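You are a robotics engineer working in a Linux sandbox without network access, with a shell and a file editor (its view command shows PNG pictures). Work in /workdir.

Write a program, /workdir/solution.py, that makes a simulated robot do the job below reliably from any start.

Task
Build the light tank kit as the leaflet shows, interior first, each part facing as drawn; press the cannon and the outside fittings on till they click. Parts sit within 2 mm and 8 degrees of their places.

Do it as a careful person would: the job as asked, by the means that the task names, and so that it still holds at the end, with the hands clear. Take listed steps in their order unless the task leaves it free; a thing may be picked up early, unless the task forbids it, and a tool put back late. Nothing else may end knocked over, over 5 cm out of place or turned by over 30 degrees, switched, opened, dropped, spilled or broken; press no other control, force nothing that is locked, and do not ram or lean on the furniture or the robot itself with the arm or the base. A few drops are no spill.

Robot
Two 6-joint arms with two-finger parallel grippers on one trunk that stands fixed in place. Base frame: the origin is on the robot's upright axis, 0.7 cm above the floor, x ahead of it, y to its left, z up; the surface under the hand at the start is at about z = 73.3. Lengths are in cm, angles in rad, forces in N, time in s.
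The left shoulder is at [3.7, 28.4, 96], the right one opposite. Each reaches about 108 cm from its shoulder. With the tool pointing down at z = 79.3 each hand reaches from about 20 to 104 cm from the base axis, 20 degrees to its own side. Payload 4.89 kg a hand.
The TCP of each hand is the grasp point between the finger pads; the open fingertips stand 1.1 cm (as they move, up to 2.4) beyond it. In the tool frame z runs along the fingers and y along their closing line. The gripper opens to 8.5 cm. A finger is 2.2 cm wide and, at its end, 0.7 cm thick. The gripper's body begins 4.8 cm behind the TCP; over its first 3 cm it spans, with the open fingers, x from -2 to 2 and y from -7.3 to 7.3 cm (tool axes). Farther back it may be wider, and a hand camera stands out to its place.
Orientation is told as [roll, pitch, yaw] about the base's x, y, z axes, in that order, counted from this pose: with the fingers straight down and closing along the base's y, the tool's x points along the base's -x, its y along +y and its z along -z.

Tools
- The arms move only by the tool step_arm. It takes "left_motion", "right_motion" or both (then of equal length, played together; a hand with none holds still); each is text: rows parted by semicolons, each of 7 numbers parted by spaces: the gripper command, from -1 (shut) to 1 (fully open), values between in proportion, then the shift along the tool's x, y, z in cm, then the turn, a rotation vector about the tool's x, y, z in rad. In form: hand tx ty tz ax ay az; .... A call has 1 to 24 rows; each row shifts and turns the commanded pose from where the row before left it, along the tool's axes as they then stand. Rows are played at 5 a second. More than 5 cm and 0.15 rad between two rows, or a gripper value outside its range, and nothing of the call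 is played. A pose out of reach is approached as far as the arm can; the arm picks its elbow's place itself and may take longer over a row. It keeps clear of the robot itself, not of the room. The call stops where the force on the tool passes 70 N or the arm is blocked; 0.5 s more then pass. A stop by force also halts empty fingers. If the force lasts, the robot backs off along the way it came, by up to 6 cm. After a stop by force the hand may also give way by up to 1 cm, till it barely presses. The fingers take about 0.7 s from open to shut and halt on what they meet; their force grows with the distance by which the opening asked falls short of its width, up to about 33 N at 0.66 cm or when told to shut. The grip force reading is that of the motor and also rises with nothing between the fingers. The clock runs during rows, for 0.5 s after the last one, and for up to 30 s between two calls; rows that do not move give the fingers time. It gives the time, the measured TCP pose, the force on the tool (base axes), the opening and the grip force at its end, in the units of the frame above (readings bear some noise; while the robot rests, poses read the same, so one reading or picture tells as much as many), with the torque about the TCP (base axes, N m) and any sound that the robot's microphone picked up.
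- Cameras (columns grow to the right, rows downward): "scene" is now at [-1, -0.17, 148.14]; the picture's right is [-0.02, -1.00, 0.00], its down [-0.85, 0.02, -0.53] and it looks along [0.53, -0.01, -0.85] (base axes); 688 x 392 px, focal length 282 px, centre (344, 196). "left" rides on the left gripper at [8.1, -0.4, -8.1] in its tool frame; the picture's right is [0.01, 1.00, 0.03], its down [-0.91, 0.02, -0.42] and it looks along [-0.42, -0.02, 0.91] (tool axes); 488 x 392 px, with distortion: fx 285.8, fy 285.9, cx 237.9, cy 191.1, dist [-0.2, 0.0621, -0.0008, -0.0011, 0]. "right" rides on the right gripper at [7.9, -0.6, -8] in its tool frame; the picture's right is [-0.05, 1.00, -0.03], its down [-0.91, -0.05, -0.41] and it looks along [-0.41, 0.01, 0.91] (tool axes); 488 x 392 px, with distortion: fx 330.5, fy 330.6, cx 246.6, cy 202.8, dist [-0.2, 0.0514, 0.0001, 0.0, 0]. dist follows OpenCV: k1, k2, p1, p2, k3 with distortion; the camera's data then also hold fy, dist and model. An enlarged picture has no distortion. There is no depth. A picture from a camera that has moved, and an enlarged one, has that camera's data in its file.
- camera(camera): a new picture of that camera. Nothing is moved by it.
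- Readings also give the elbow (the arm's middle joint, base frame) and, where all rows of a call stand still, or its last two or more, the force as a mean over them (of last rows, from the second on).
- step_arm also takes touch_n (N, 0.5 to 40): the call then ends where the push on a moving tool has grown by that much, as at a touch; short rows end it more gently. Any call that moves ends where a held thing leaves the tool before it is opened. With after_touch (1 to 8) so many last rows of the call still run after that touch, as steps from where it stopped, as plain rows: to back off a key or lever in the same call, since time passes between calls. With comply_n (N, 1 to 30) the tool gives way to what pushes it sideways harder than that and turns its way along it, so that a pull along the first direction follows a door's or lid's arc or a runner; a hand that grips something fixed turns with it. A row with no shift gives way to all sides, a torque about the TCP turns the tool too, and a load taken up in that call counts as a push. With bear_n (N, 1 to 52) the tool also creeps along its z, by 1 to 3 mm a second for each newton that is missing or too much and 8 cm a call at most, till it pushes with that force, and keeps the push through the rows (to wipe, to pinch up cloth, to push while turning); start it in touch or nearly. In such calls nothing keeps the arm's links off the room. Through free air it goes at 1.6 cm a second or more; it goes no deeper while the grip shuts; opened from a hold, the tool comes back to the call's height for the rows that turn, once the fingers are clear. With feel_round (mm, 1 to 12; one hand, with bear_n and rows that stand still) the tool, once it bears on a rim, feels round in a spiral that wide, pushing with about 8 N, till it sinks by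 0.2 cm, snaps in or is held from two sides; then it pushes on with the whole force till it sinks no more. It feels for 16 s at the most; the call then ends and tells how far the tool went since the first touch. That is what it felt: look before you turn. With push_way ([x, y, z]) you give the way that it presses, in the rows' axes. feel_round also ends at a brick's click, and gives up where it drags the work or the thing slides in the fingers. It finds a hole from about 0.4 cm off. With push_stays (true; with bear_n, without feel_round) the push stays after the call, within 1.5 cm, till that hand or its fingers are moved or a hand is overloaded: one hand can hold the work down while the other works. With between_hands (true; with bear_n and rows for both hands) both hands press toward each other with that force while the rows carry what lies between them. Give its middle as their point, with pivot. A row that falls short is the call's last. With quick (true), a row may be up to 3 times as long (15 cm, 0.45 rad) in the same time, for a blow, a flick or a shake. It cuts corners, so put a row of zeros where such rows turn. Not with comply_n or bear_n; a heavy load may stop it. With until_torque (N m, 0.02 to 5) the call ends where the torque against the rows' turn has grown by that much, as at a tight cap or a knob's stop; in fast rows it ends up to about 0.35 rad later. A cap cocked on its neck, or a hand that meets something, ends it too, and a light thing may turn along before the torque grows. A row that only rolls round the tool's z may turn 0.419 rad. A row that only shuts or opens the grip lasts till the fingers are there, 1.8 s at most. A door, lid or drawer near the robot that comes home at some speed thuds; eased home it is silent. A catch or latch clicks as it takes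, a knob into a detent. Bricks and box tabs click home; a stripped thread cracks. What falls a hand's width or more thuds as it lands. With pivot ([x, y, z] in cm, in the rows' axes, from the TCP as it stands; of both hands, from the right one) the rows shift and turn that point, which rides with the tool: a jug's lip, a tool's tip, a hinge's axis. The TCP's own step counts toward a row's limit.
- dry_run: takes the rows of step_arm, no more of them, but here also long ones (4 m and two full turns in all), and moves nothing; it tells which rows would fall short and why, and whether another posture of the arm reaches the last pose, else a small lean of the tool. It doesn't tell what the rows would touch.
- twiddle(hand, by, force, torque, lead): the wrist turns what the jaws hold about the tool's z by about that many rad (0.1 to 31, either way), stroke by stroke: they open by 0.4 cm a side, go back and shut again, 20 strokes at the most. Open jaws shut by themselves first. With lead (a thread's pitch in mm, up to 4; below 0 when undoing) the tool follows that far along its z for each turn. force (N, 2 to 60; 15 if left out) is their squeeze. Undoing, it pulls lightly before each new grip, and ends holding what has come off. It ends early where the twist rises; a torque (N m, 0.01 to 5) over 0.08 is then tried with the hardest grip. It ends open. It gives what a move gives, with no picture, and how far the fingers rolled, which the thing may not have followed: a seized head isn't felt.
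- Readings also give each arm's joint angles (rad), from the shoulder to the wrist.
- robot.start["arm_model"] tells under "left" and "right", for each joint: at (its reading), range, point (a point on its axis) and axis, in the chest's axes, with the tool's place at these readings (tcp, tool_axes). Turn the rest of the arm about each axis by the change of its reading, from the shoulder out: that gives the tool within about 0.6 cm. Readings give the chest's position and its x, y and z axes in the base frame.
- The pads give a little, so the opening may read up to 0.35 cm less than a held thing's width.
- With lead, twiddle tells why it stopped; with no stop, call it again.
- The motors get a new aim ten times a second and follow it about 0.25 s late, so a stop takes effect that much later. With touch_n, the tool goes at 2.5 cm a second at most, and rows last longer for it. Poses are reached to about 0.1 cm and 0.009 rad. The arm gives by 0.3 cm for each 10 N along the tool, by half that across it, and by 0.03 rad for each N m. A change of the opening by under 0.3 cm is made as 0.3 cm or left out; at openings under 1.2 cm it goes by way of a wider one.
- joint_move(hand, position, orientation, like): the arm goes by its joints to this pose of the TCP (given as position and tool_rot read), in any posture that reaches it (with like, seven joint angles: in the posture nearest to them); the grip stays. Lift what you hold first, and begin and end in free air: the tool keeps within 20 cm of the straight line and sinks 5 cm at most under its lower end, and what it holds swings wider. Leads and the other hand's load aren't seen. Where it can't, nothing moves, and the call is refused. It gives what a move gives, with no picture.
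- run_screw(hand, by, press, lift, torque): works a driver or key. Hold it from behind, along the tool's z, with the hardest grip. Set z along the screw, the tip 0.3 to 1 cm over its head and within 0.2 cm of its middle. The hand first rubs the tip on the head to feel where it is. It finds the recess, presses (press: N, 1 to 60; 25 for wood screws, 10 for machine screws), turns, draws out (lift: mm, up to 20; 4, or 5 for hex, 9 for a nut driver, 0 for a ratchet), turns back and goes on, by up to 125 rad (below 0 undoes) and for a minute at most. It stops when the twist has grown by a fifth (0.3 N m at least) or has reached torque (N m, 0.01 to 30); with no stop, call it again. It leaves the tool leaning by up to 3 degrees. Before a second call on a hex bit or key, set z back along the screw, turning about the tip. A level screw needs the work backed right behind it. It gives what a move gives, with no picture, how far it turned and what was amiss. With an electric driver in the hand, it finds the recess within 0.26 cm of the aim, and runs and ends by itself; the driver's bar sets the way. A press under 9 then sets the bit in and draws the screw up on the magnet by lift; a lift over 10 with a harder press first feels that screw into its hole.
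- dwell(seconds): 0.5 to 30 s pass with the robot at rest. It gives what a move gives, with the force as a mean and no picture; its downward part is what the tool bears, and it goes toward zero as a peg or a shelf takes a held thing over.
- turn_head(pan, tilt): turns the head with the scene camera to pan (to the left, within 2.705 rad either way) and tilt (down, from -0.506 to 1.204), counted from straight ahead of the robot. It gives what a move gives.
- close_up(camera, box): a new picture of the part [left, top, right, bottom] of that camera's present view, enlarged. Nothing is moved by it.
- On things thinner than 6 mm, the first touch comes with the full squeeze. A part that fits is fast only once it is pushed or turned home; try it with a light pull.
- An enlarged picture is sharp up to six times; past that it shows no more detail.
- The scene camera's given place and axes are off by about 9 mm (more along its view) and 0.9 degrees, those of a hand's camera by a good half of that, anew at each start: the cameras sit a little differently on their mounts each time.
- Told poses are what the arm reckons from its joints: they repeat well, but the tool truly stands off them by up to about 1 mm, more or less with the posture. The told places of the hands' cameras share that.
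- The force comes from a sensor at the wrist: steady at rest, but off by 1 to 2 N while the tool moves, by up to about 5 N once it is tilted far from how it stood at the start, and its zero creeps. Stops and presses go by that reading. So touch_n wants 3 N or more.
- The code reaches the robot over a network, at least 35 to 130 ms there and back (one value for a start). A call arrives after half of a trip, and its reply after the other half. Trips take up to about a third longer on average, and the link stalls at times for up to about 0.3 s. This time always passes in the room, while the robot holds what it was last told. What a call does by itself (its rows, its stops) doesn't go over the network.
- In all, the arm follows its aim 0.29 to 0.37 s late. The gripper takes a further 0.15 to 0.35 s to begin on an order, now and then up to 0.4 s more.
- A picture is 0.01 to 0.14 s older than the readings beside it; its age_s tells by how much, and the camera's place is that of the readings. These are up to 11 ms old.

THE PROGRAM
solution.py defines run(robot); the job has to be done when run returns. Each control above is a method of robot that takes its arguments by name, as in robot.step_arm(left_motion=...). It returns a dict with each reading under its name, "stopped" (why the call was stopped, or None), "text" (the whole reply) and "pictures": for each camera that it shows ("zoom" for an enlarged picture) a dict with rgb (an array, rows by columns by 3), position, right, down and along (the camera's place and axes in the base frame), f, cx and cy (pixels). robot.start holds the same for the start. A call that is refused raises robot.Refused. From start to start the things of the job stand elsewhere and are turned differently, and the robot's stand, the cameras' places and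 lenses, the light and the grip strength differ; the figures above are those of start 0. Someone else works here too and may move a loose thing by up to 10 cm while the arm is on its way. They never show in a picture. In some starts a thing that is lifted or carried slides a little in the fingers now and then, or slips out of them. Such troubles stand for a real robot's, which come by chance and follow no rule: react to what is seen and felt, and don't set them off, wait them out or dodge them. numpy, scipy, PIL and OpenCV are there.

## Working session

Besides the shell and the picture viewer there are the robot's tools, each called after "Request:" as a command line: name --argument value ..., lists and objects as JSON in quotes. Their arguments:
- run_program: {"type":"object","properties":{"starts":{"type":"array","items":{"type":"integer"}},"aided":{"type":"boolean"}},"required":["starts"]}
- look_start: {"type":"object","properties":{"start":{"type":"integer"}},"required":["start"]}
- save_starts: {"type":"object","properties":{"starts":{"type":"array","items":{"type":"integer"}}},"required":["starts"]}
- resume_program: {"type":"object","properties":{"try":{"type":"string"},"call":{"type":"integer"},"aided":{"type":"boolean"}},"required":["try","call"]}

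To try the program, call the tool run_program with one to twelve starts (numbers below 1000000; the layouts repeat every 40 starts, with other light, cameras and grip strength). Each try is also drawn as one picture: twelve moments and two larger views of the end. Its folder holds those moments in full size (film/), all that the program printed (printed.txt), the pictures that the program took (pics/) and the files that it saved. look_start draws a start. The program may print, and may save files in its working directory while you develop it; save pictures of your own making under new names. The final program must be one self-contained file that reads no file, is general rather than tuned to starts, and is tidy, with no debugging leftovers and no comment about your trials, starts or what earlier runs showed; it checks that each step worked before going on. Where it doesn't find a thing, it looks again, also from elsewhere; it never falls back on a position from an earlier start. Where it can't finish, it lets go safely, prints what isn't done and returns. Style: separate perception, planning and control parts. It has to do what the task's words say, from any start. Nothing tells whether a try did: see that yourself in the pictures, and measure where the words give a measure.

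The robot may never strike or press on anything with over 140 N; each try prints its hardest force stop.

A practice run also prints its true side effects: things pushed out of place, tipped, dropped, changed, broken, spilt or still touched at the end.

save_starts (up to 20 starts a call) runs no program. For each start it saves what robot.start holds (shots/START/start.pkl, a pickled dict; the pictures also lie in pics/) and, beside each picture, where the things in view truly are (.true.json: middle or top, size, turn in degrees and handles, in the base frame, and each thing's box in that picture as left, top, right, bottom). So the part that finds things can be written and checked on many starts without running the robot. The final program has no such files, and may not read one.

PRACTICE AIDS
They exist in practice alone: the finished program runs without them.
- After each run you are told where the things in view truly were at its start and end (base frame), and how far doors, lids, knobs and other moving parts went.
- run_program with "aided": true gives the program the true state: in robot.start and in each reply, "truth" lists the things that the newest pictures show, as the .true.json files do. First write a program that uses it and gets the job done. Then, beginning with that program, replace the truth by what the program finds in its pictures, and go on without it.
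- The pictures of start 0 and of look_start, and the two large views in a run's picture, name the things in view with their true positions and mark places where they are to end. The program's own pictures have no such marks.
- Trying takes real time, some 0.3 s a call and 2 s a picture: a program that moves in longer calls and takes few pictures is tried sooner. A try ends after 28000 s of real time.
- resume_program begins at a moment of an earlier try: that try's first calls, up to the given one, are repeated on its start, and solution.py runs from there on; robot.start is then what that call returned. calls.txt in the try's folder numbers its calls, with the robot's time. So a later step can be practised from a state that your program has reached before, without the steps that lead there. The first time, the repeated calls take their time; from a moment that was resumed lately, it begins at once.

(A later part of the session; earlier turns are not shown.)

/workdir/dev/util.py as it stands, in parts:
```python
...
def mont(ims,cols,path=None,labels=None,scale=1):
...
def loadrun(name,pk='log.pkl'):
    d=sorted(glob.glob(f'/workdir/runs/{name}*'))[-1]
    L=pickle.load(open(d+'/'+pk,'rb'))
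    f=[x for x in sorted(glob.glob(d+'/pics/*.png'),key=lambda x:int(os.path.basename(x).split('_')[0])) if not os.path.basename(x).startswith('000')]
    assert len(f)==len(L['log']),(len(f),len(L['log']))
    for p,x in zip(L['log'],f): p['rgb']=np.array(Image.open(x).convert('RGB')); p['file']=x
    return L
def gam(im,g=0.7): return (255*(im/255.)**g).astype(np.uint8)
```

View /workdir/dev/v/a.png

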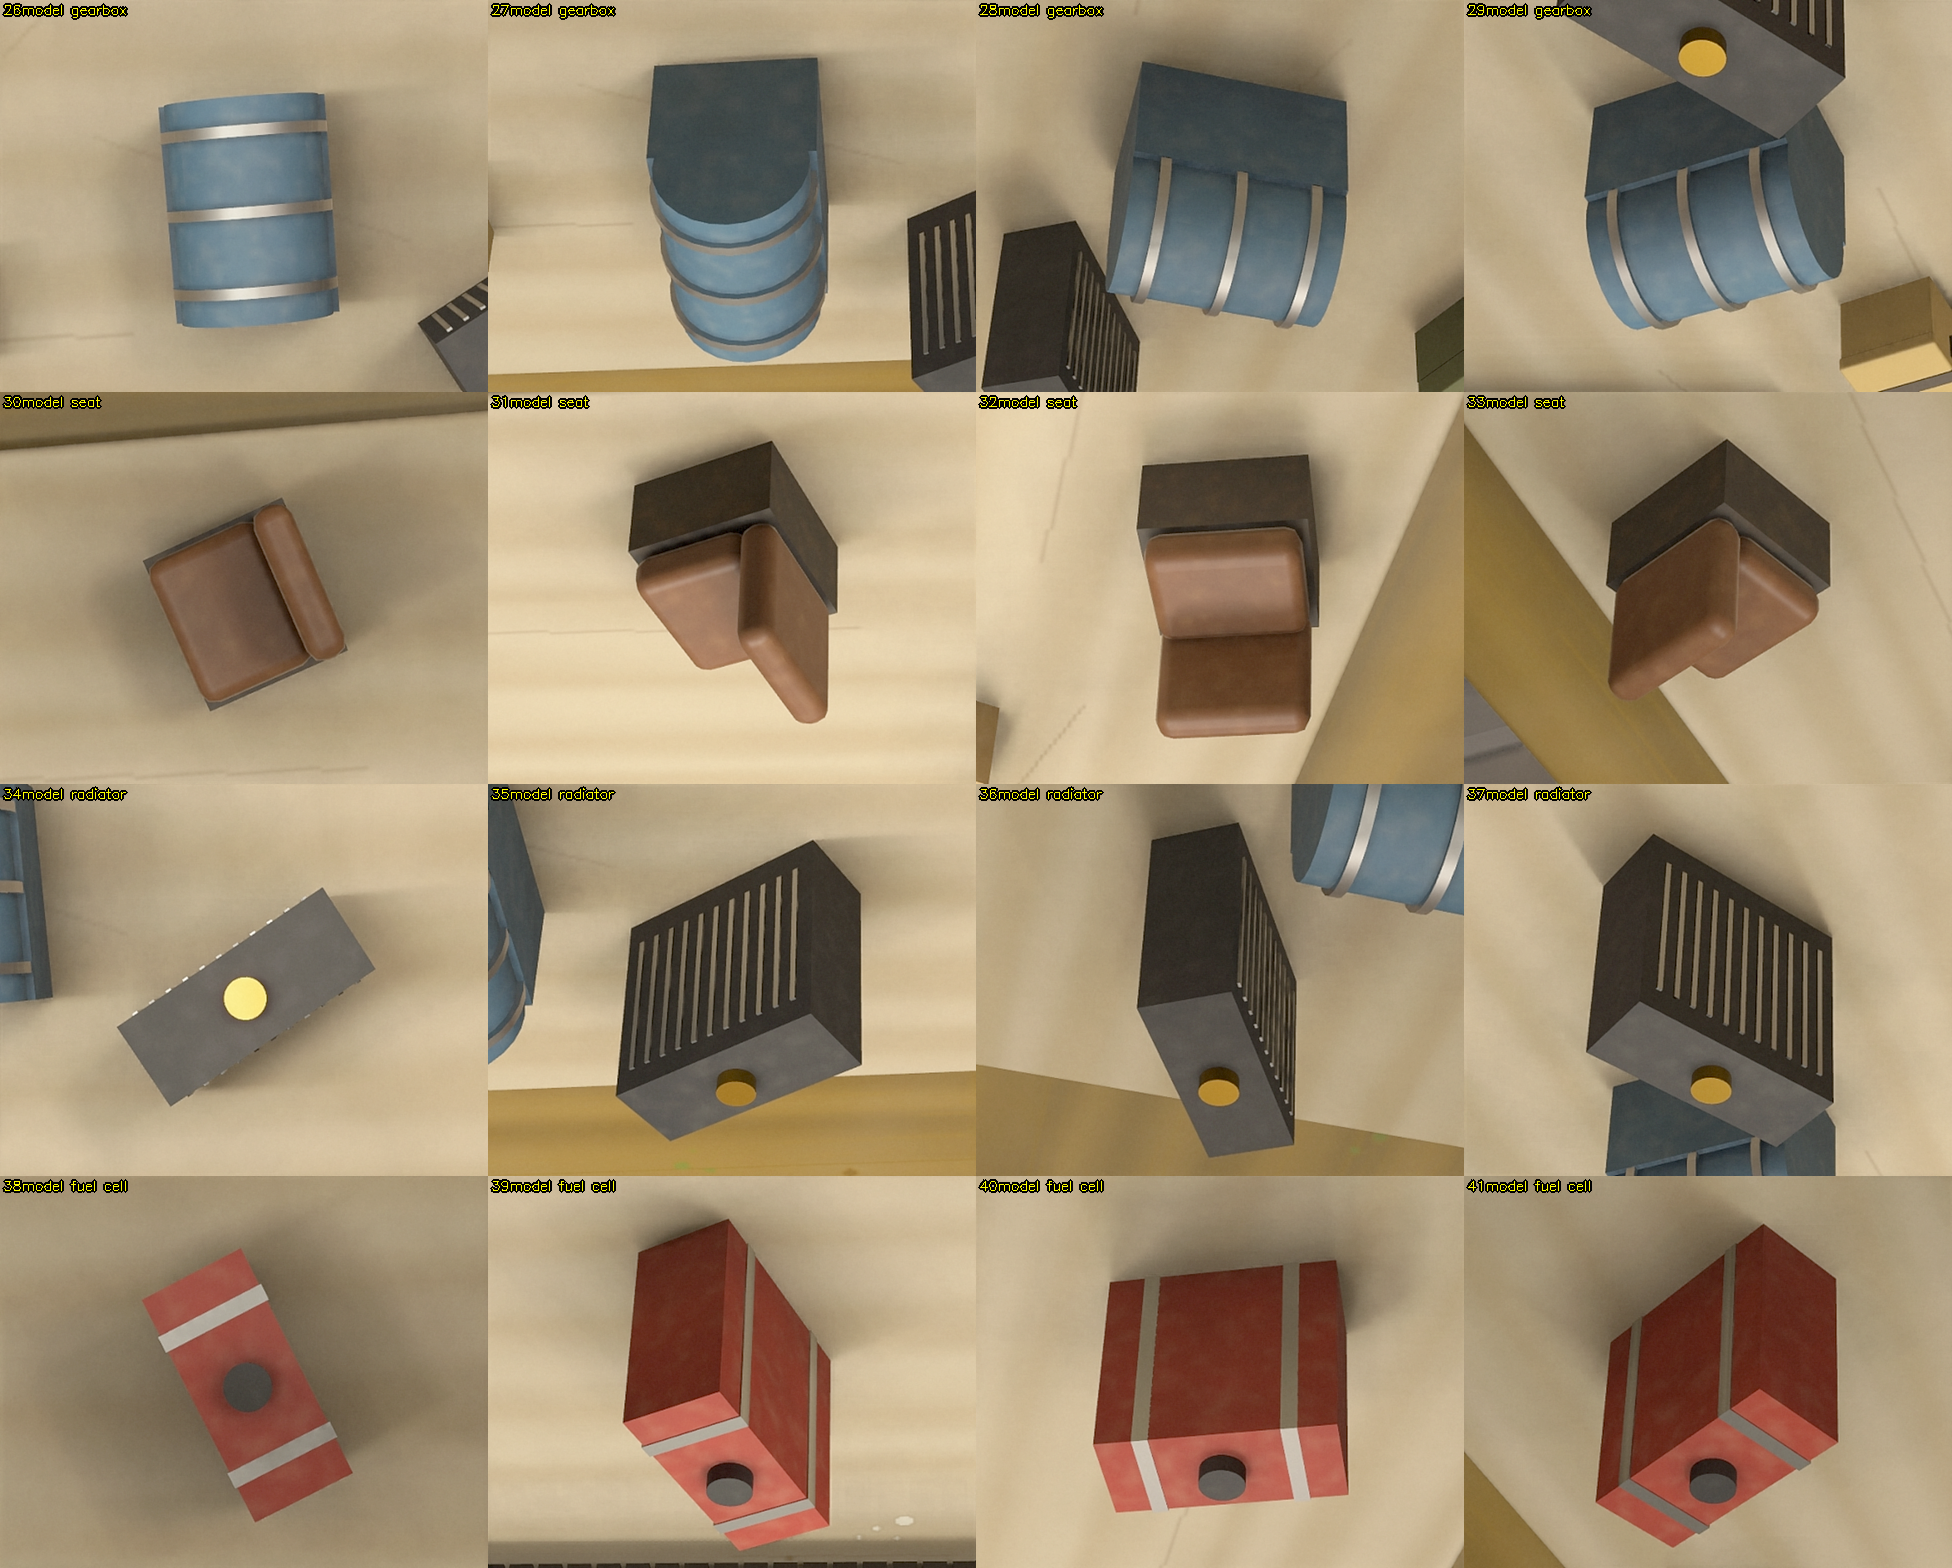

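View /workdir/runs/004_start0/film.png

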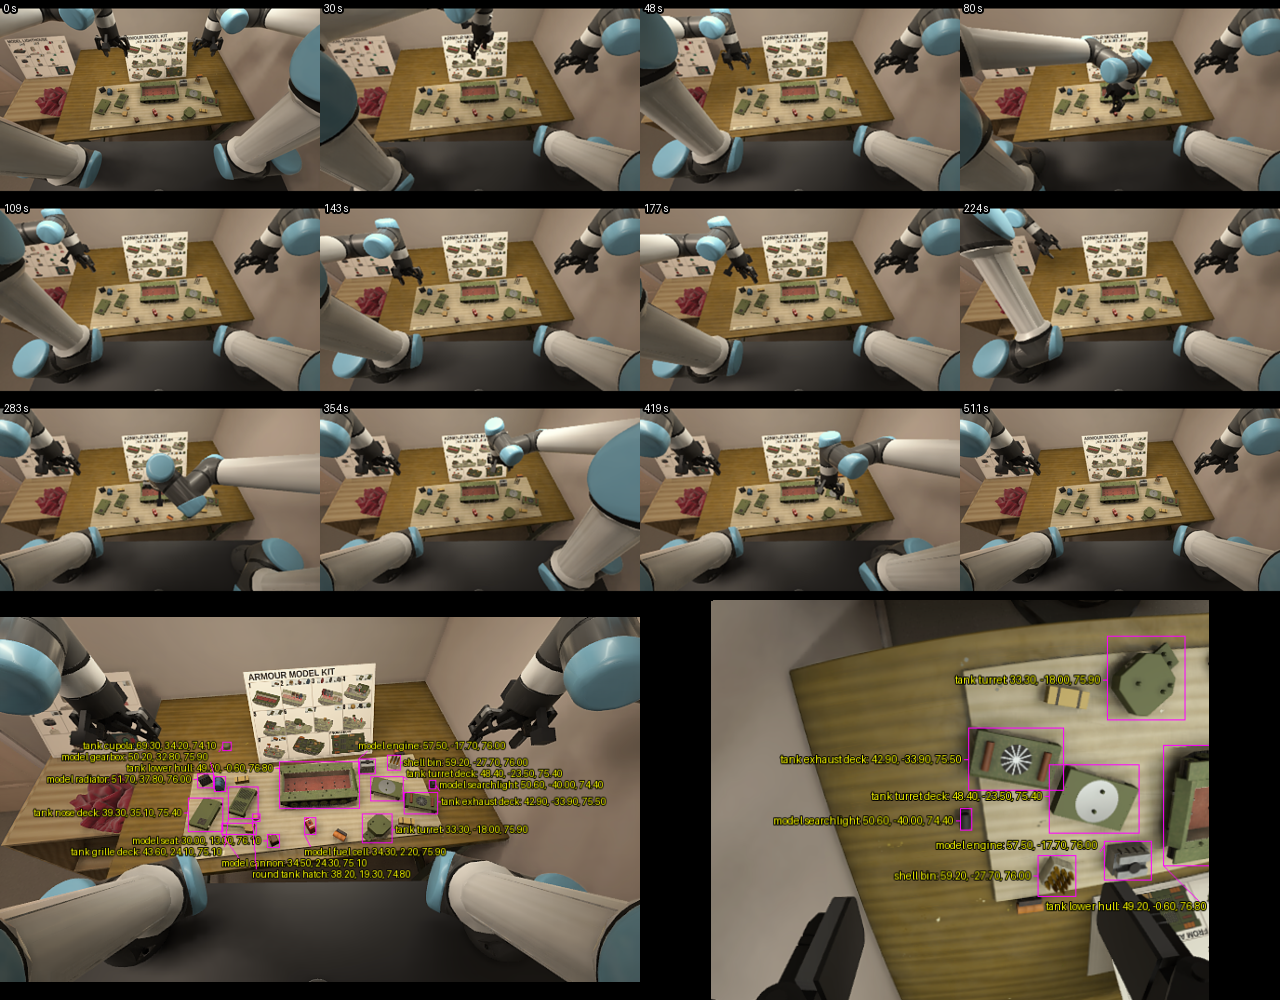

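View /workdir/dev/v/b.png

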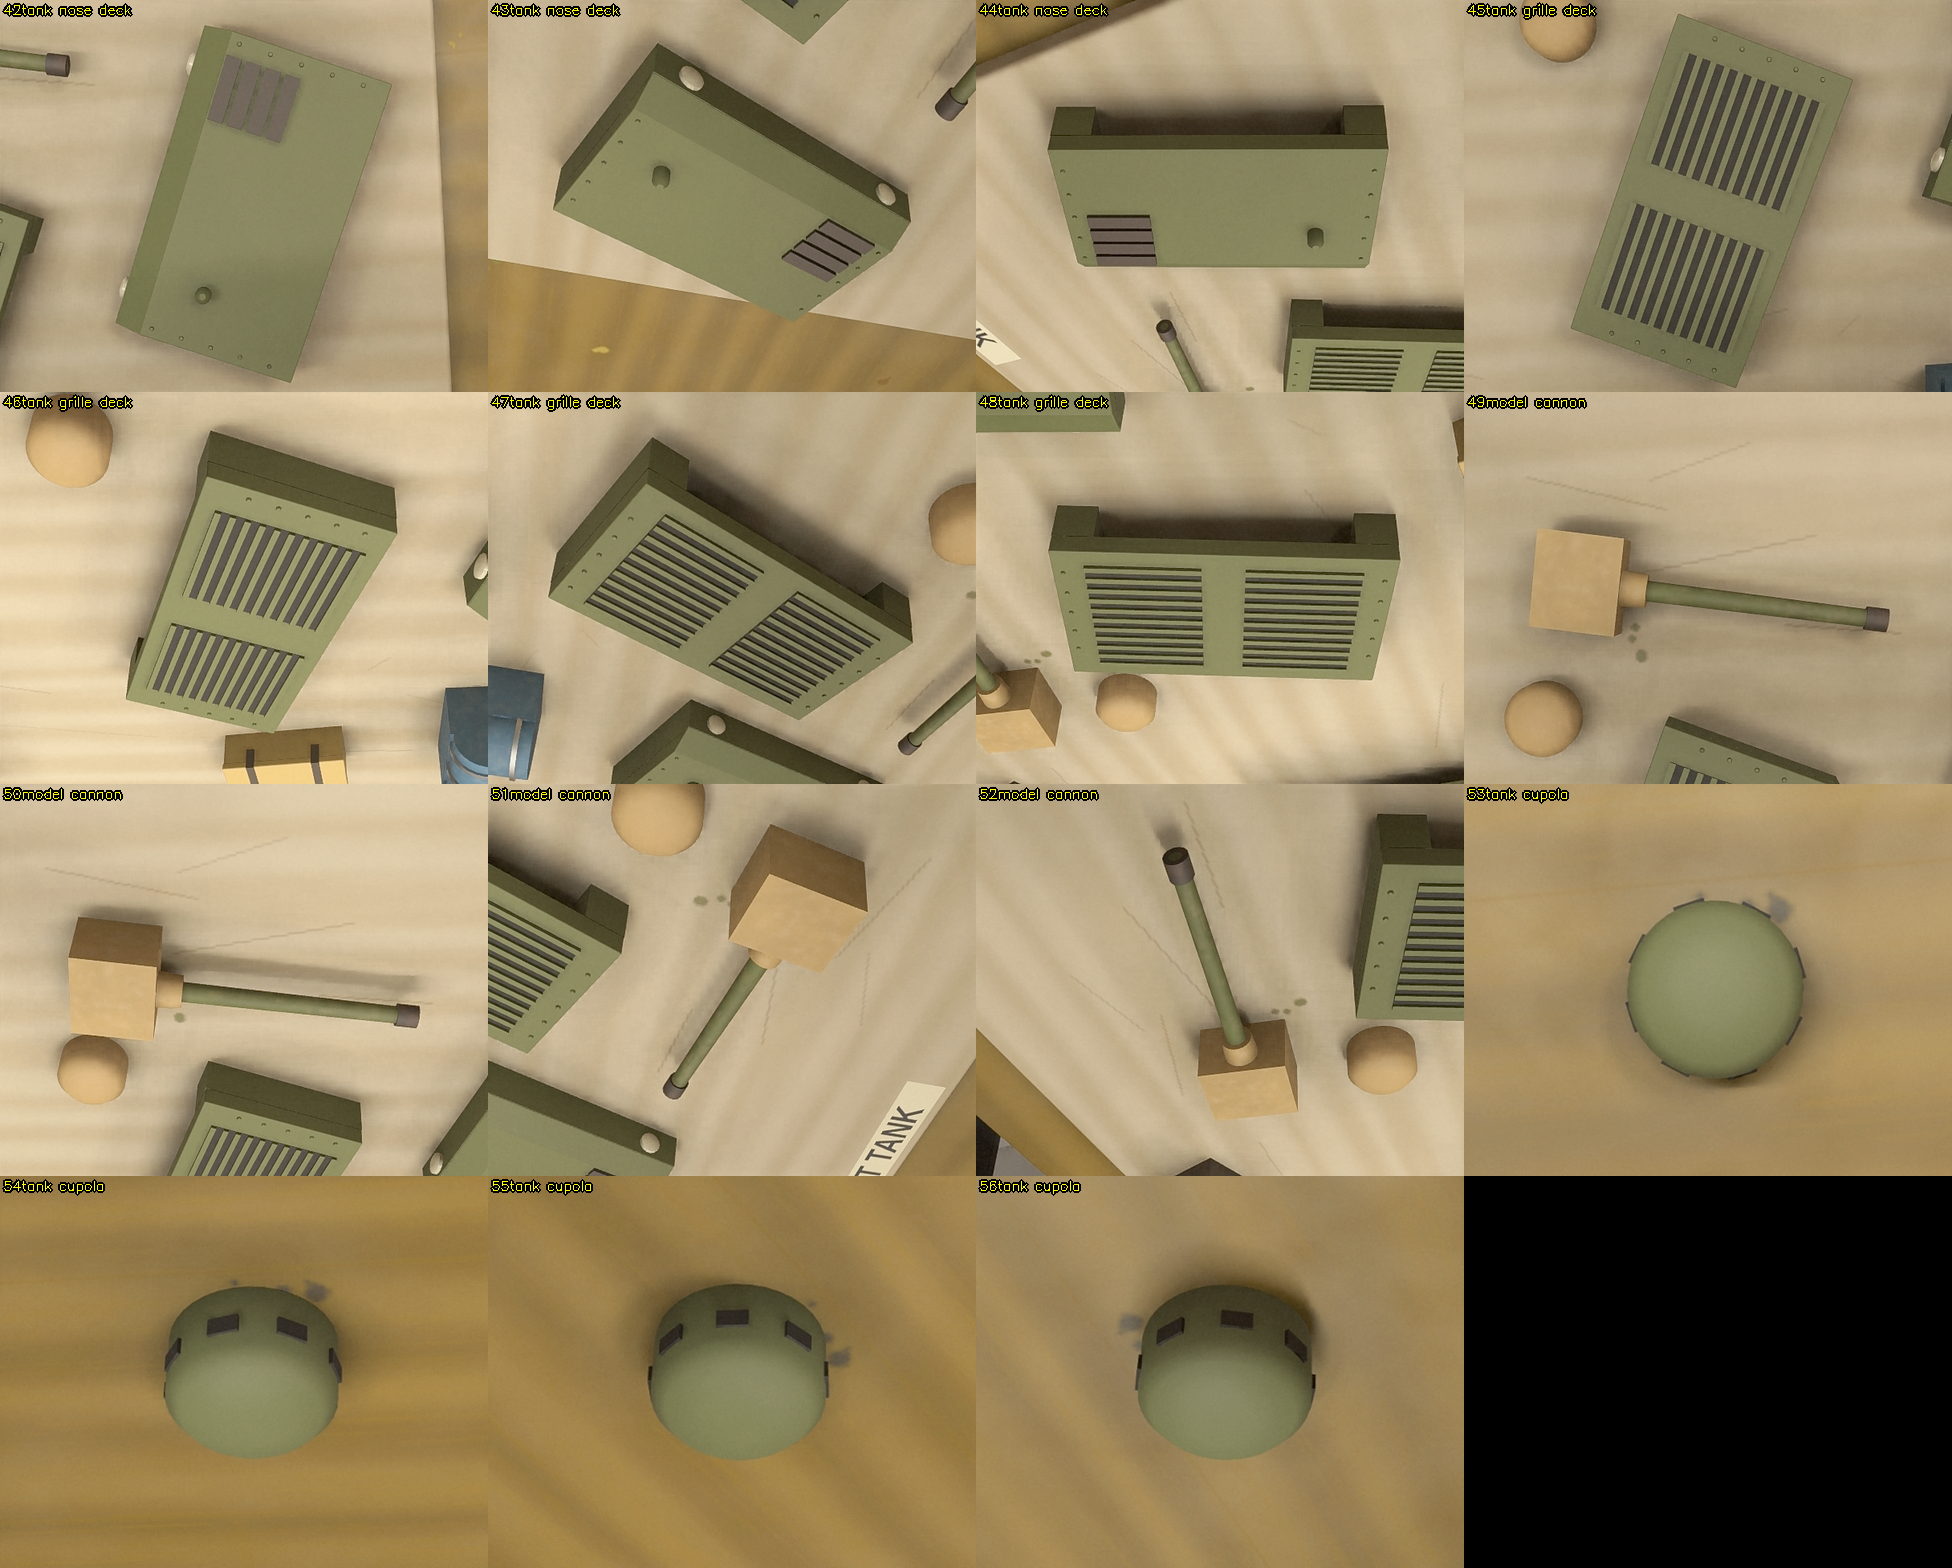

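View /workdir/dev/v/c.png

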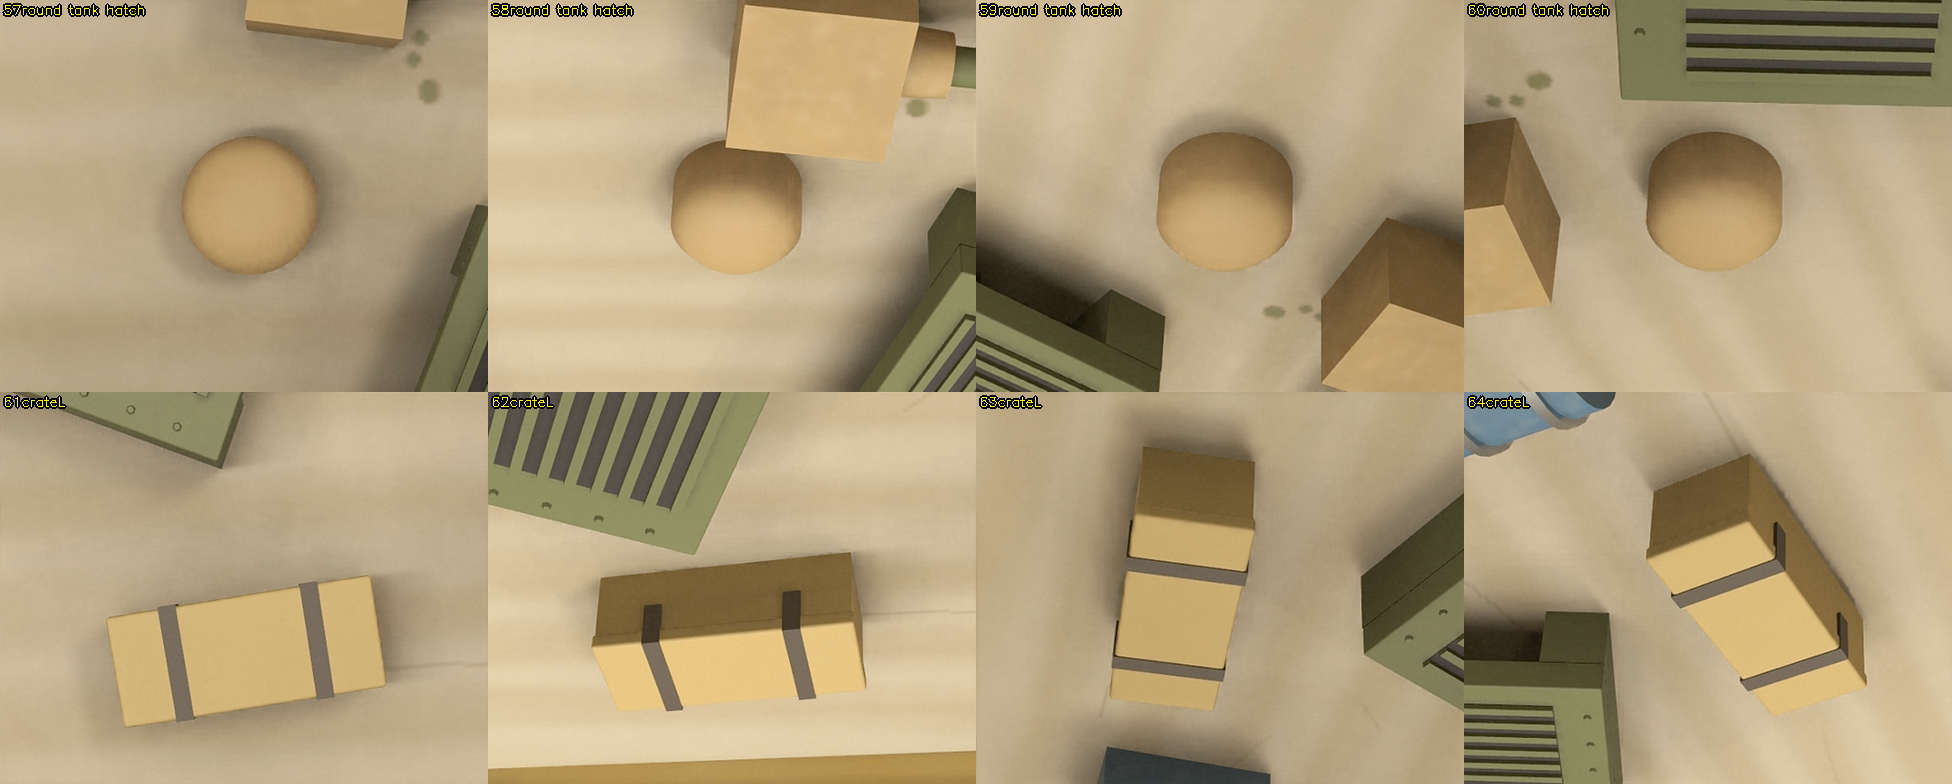

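View /workdir/dev/v/d.png

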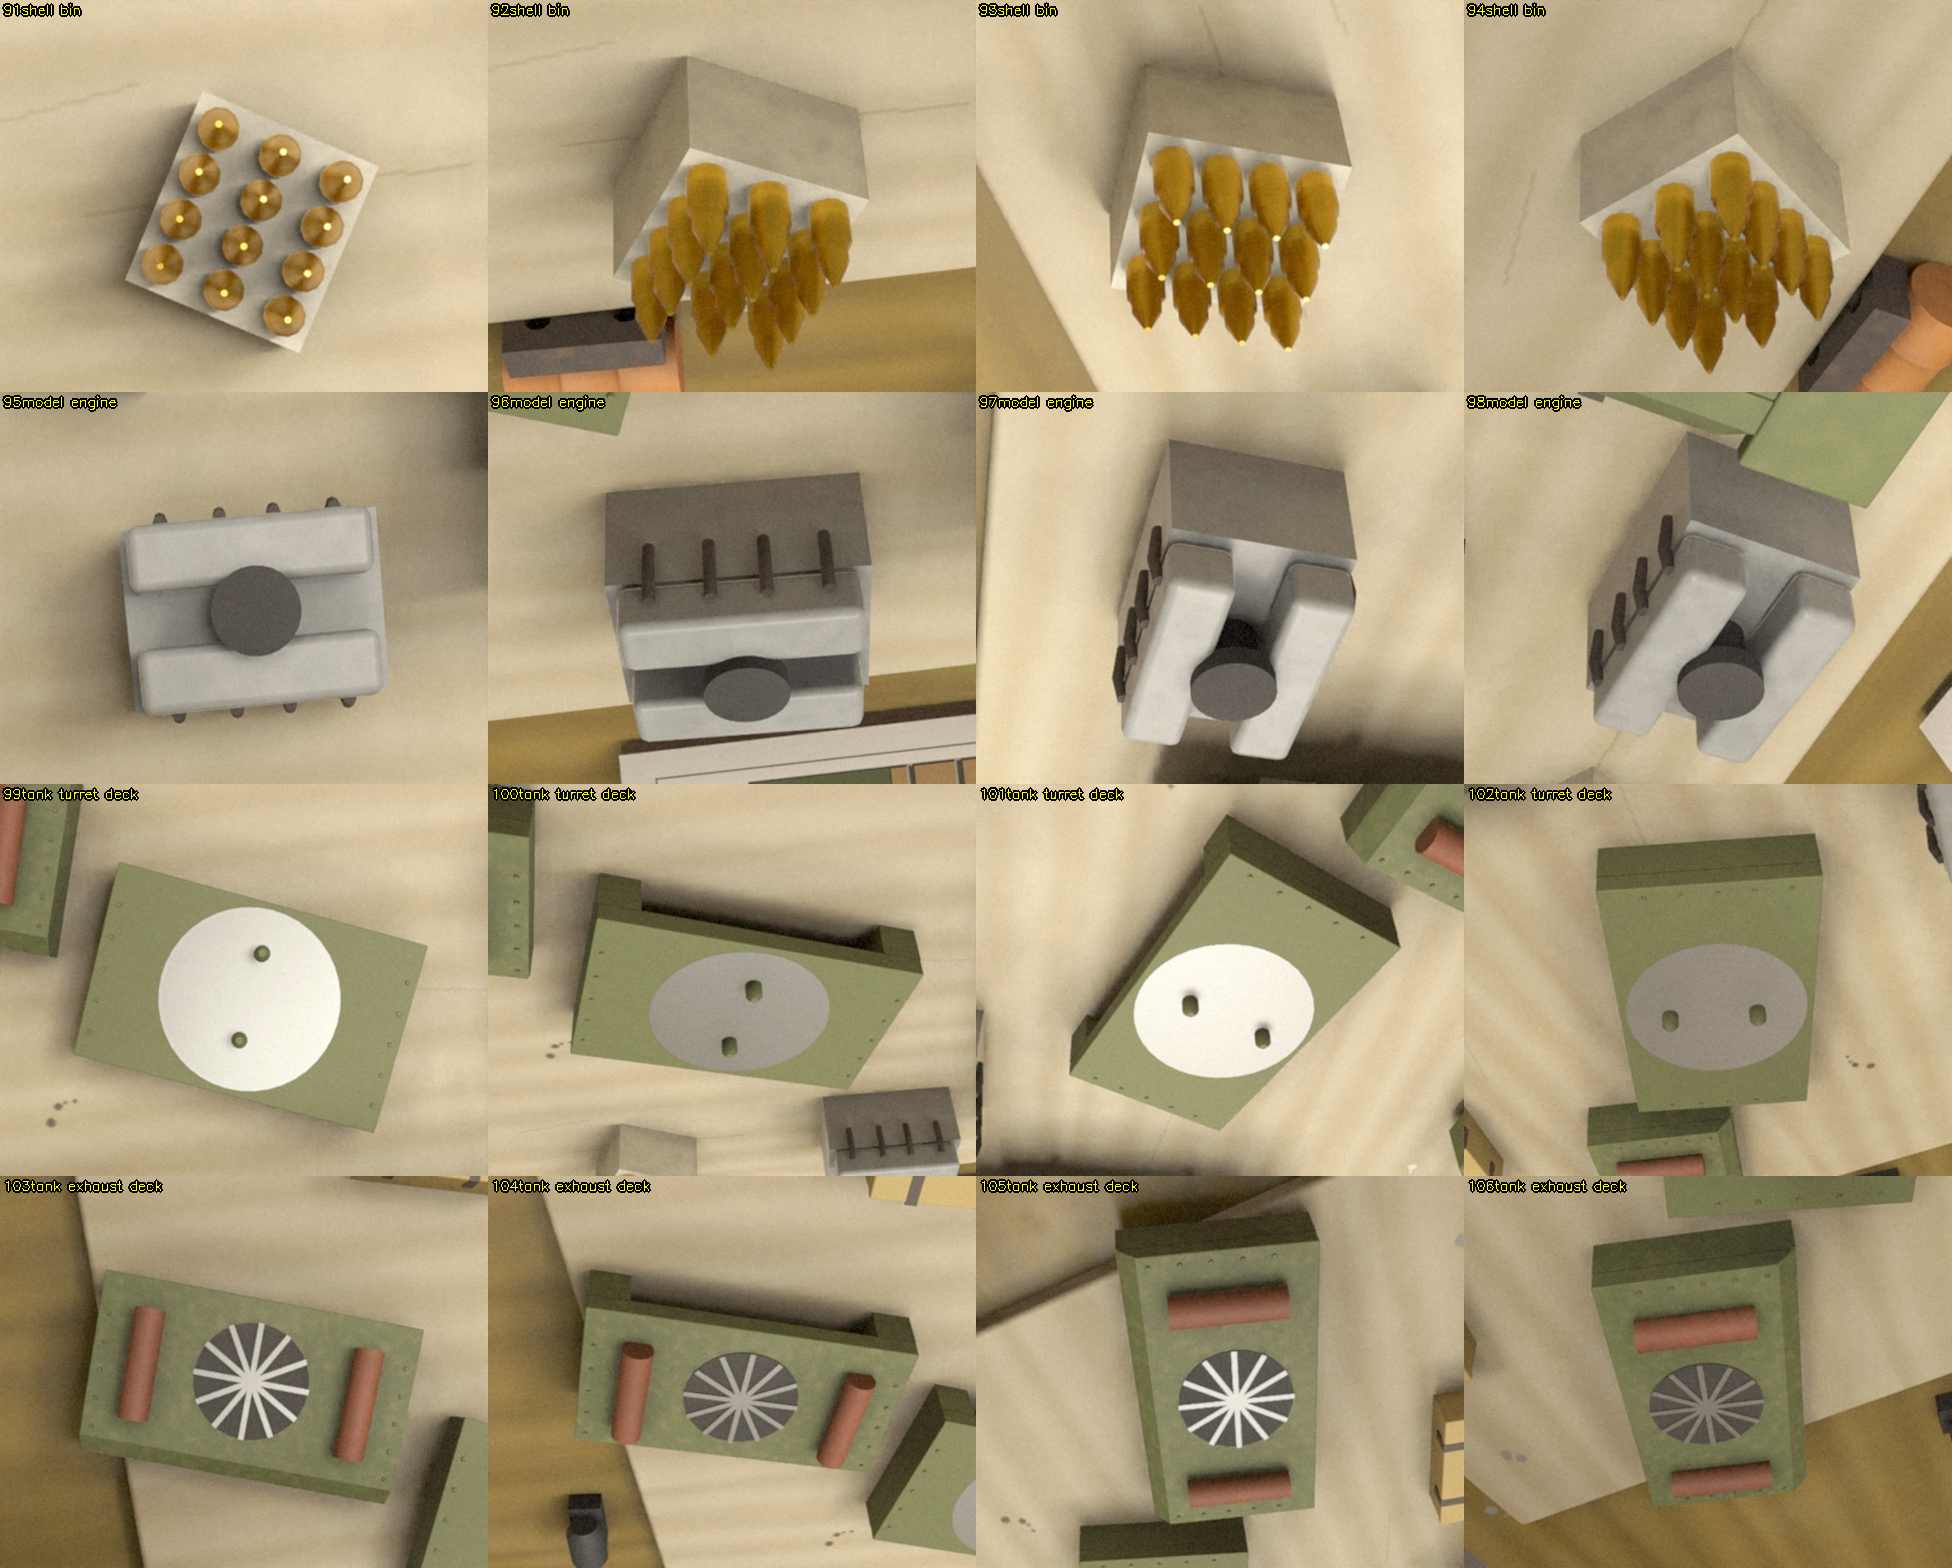

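View /workdir/dev/v/e.png

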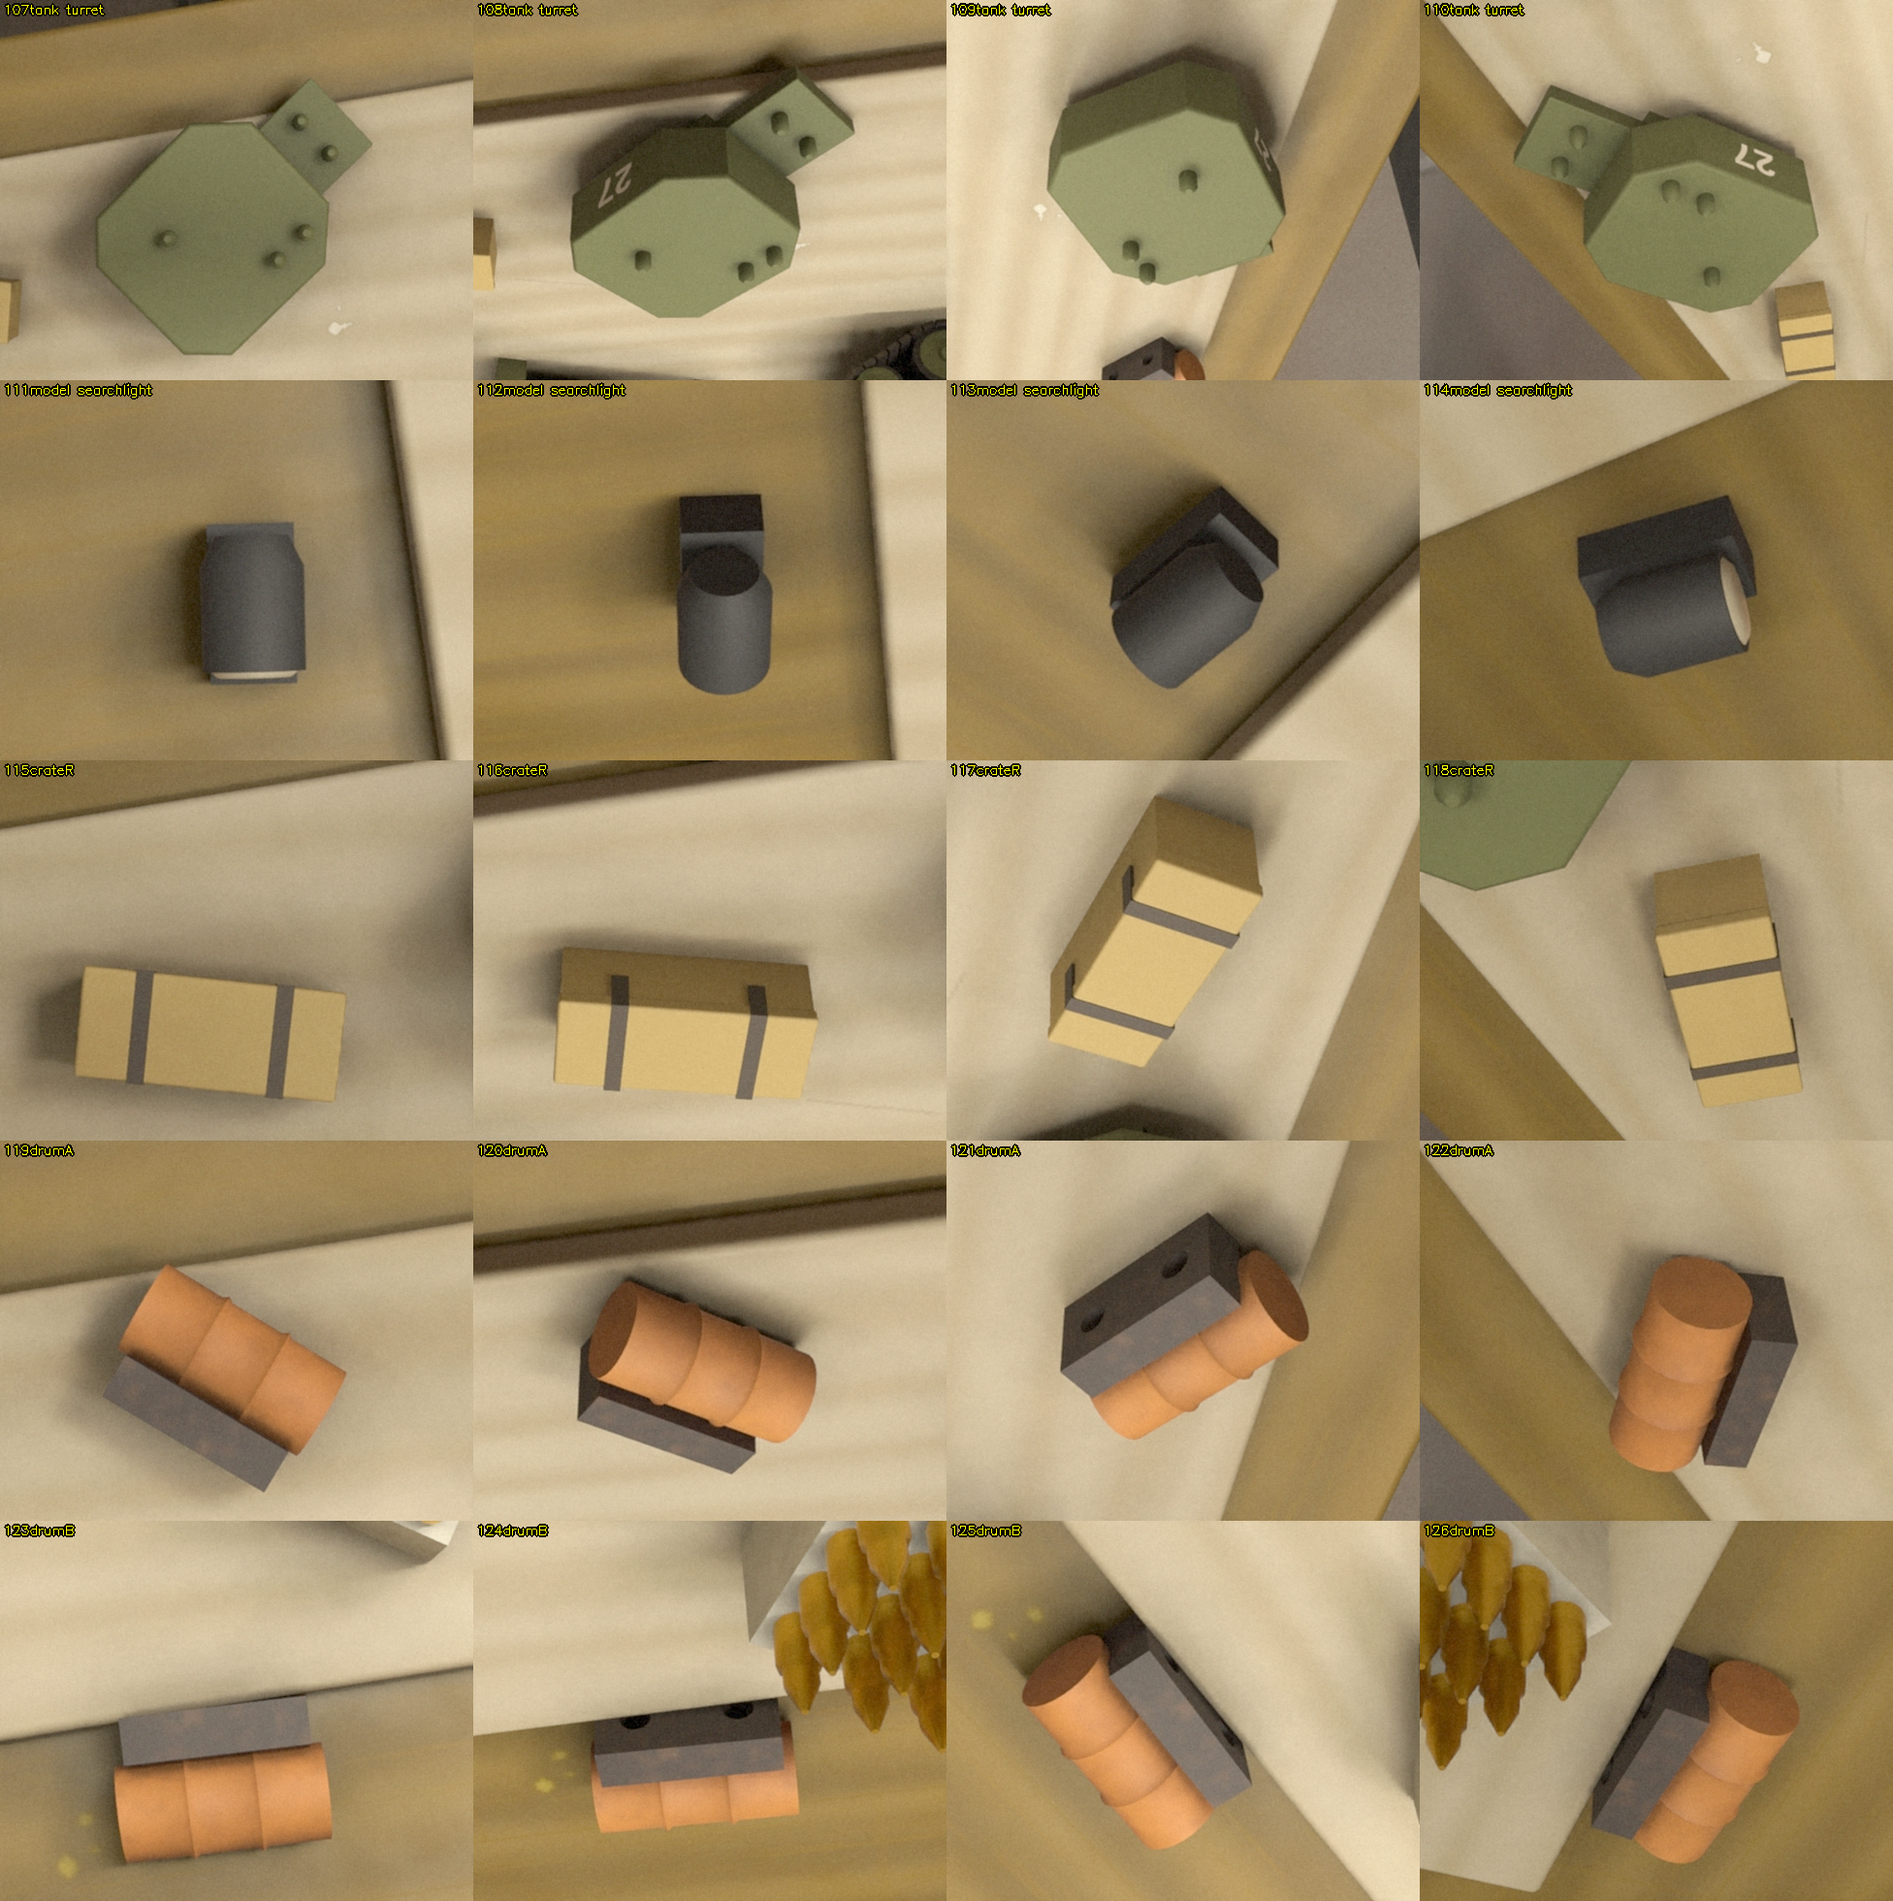

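```bash
cd /workdir/dev; python3 -c "
from util import *
L=loadrun('004')['log']
I=[1,2,4,5,6,12,18,24,19,21,23,25]
mont([gam(L[i]['rgb'],.6) for i in I],4,f'v/a.png',I)
"
```

```text
(no output)
```

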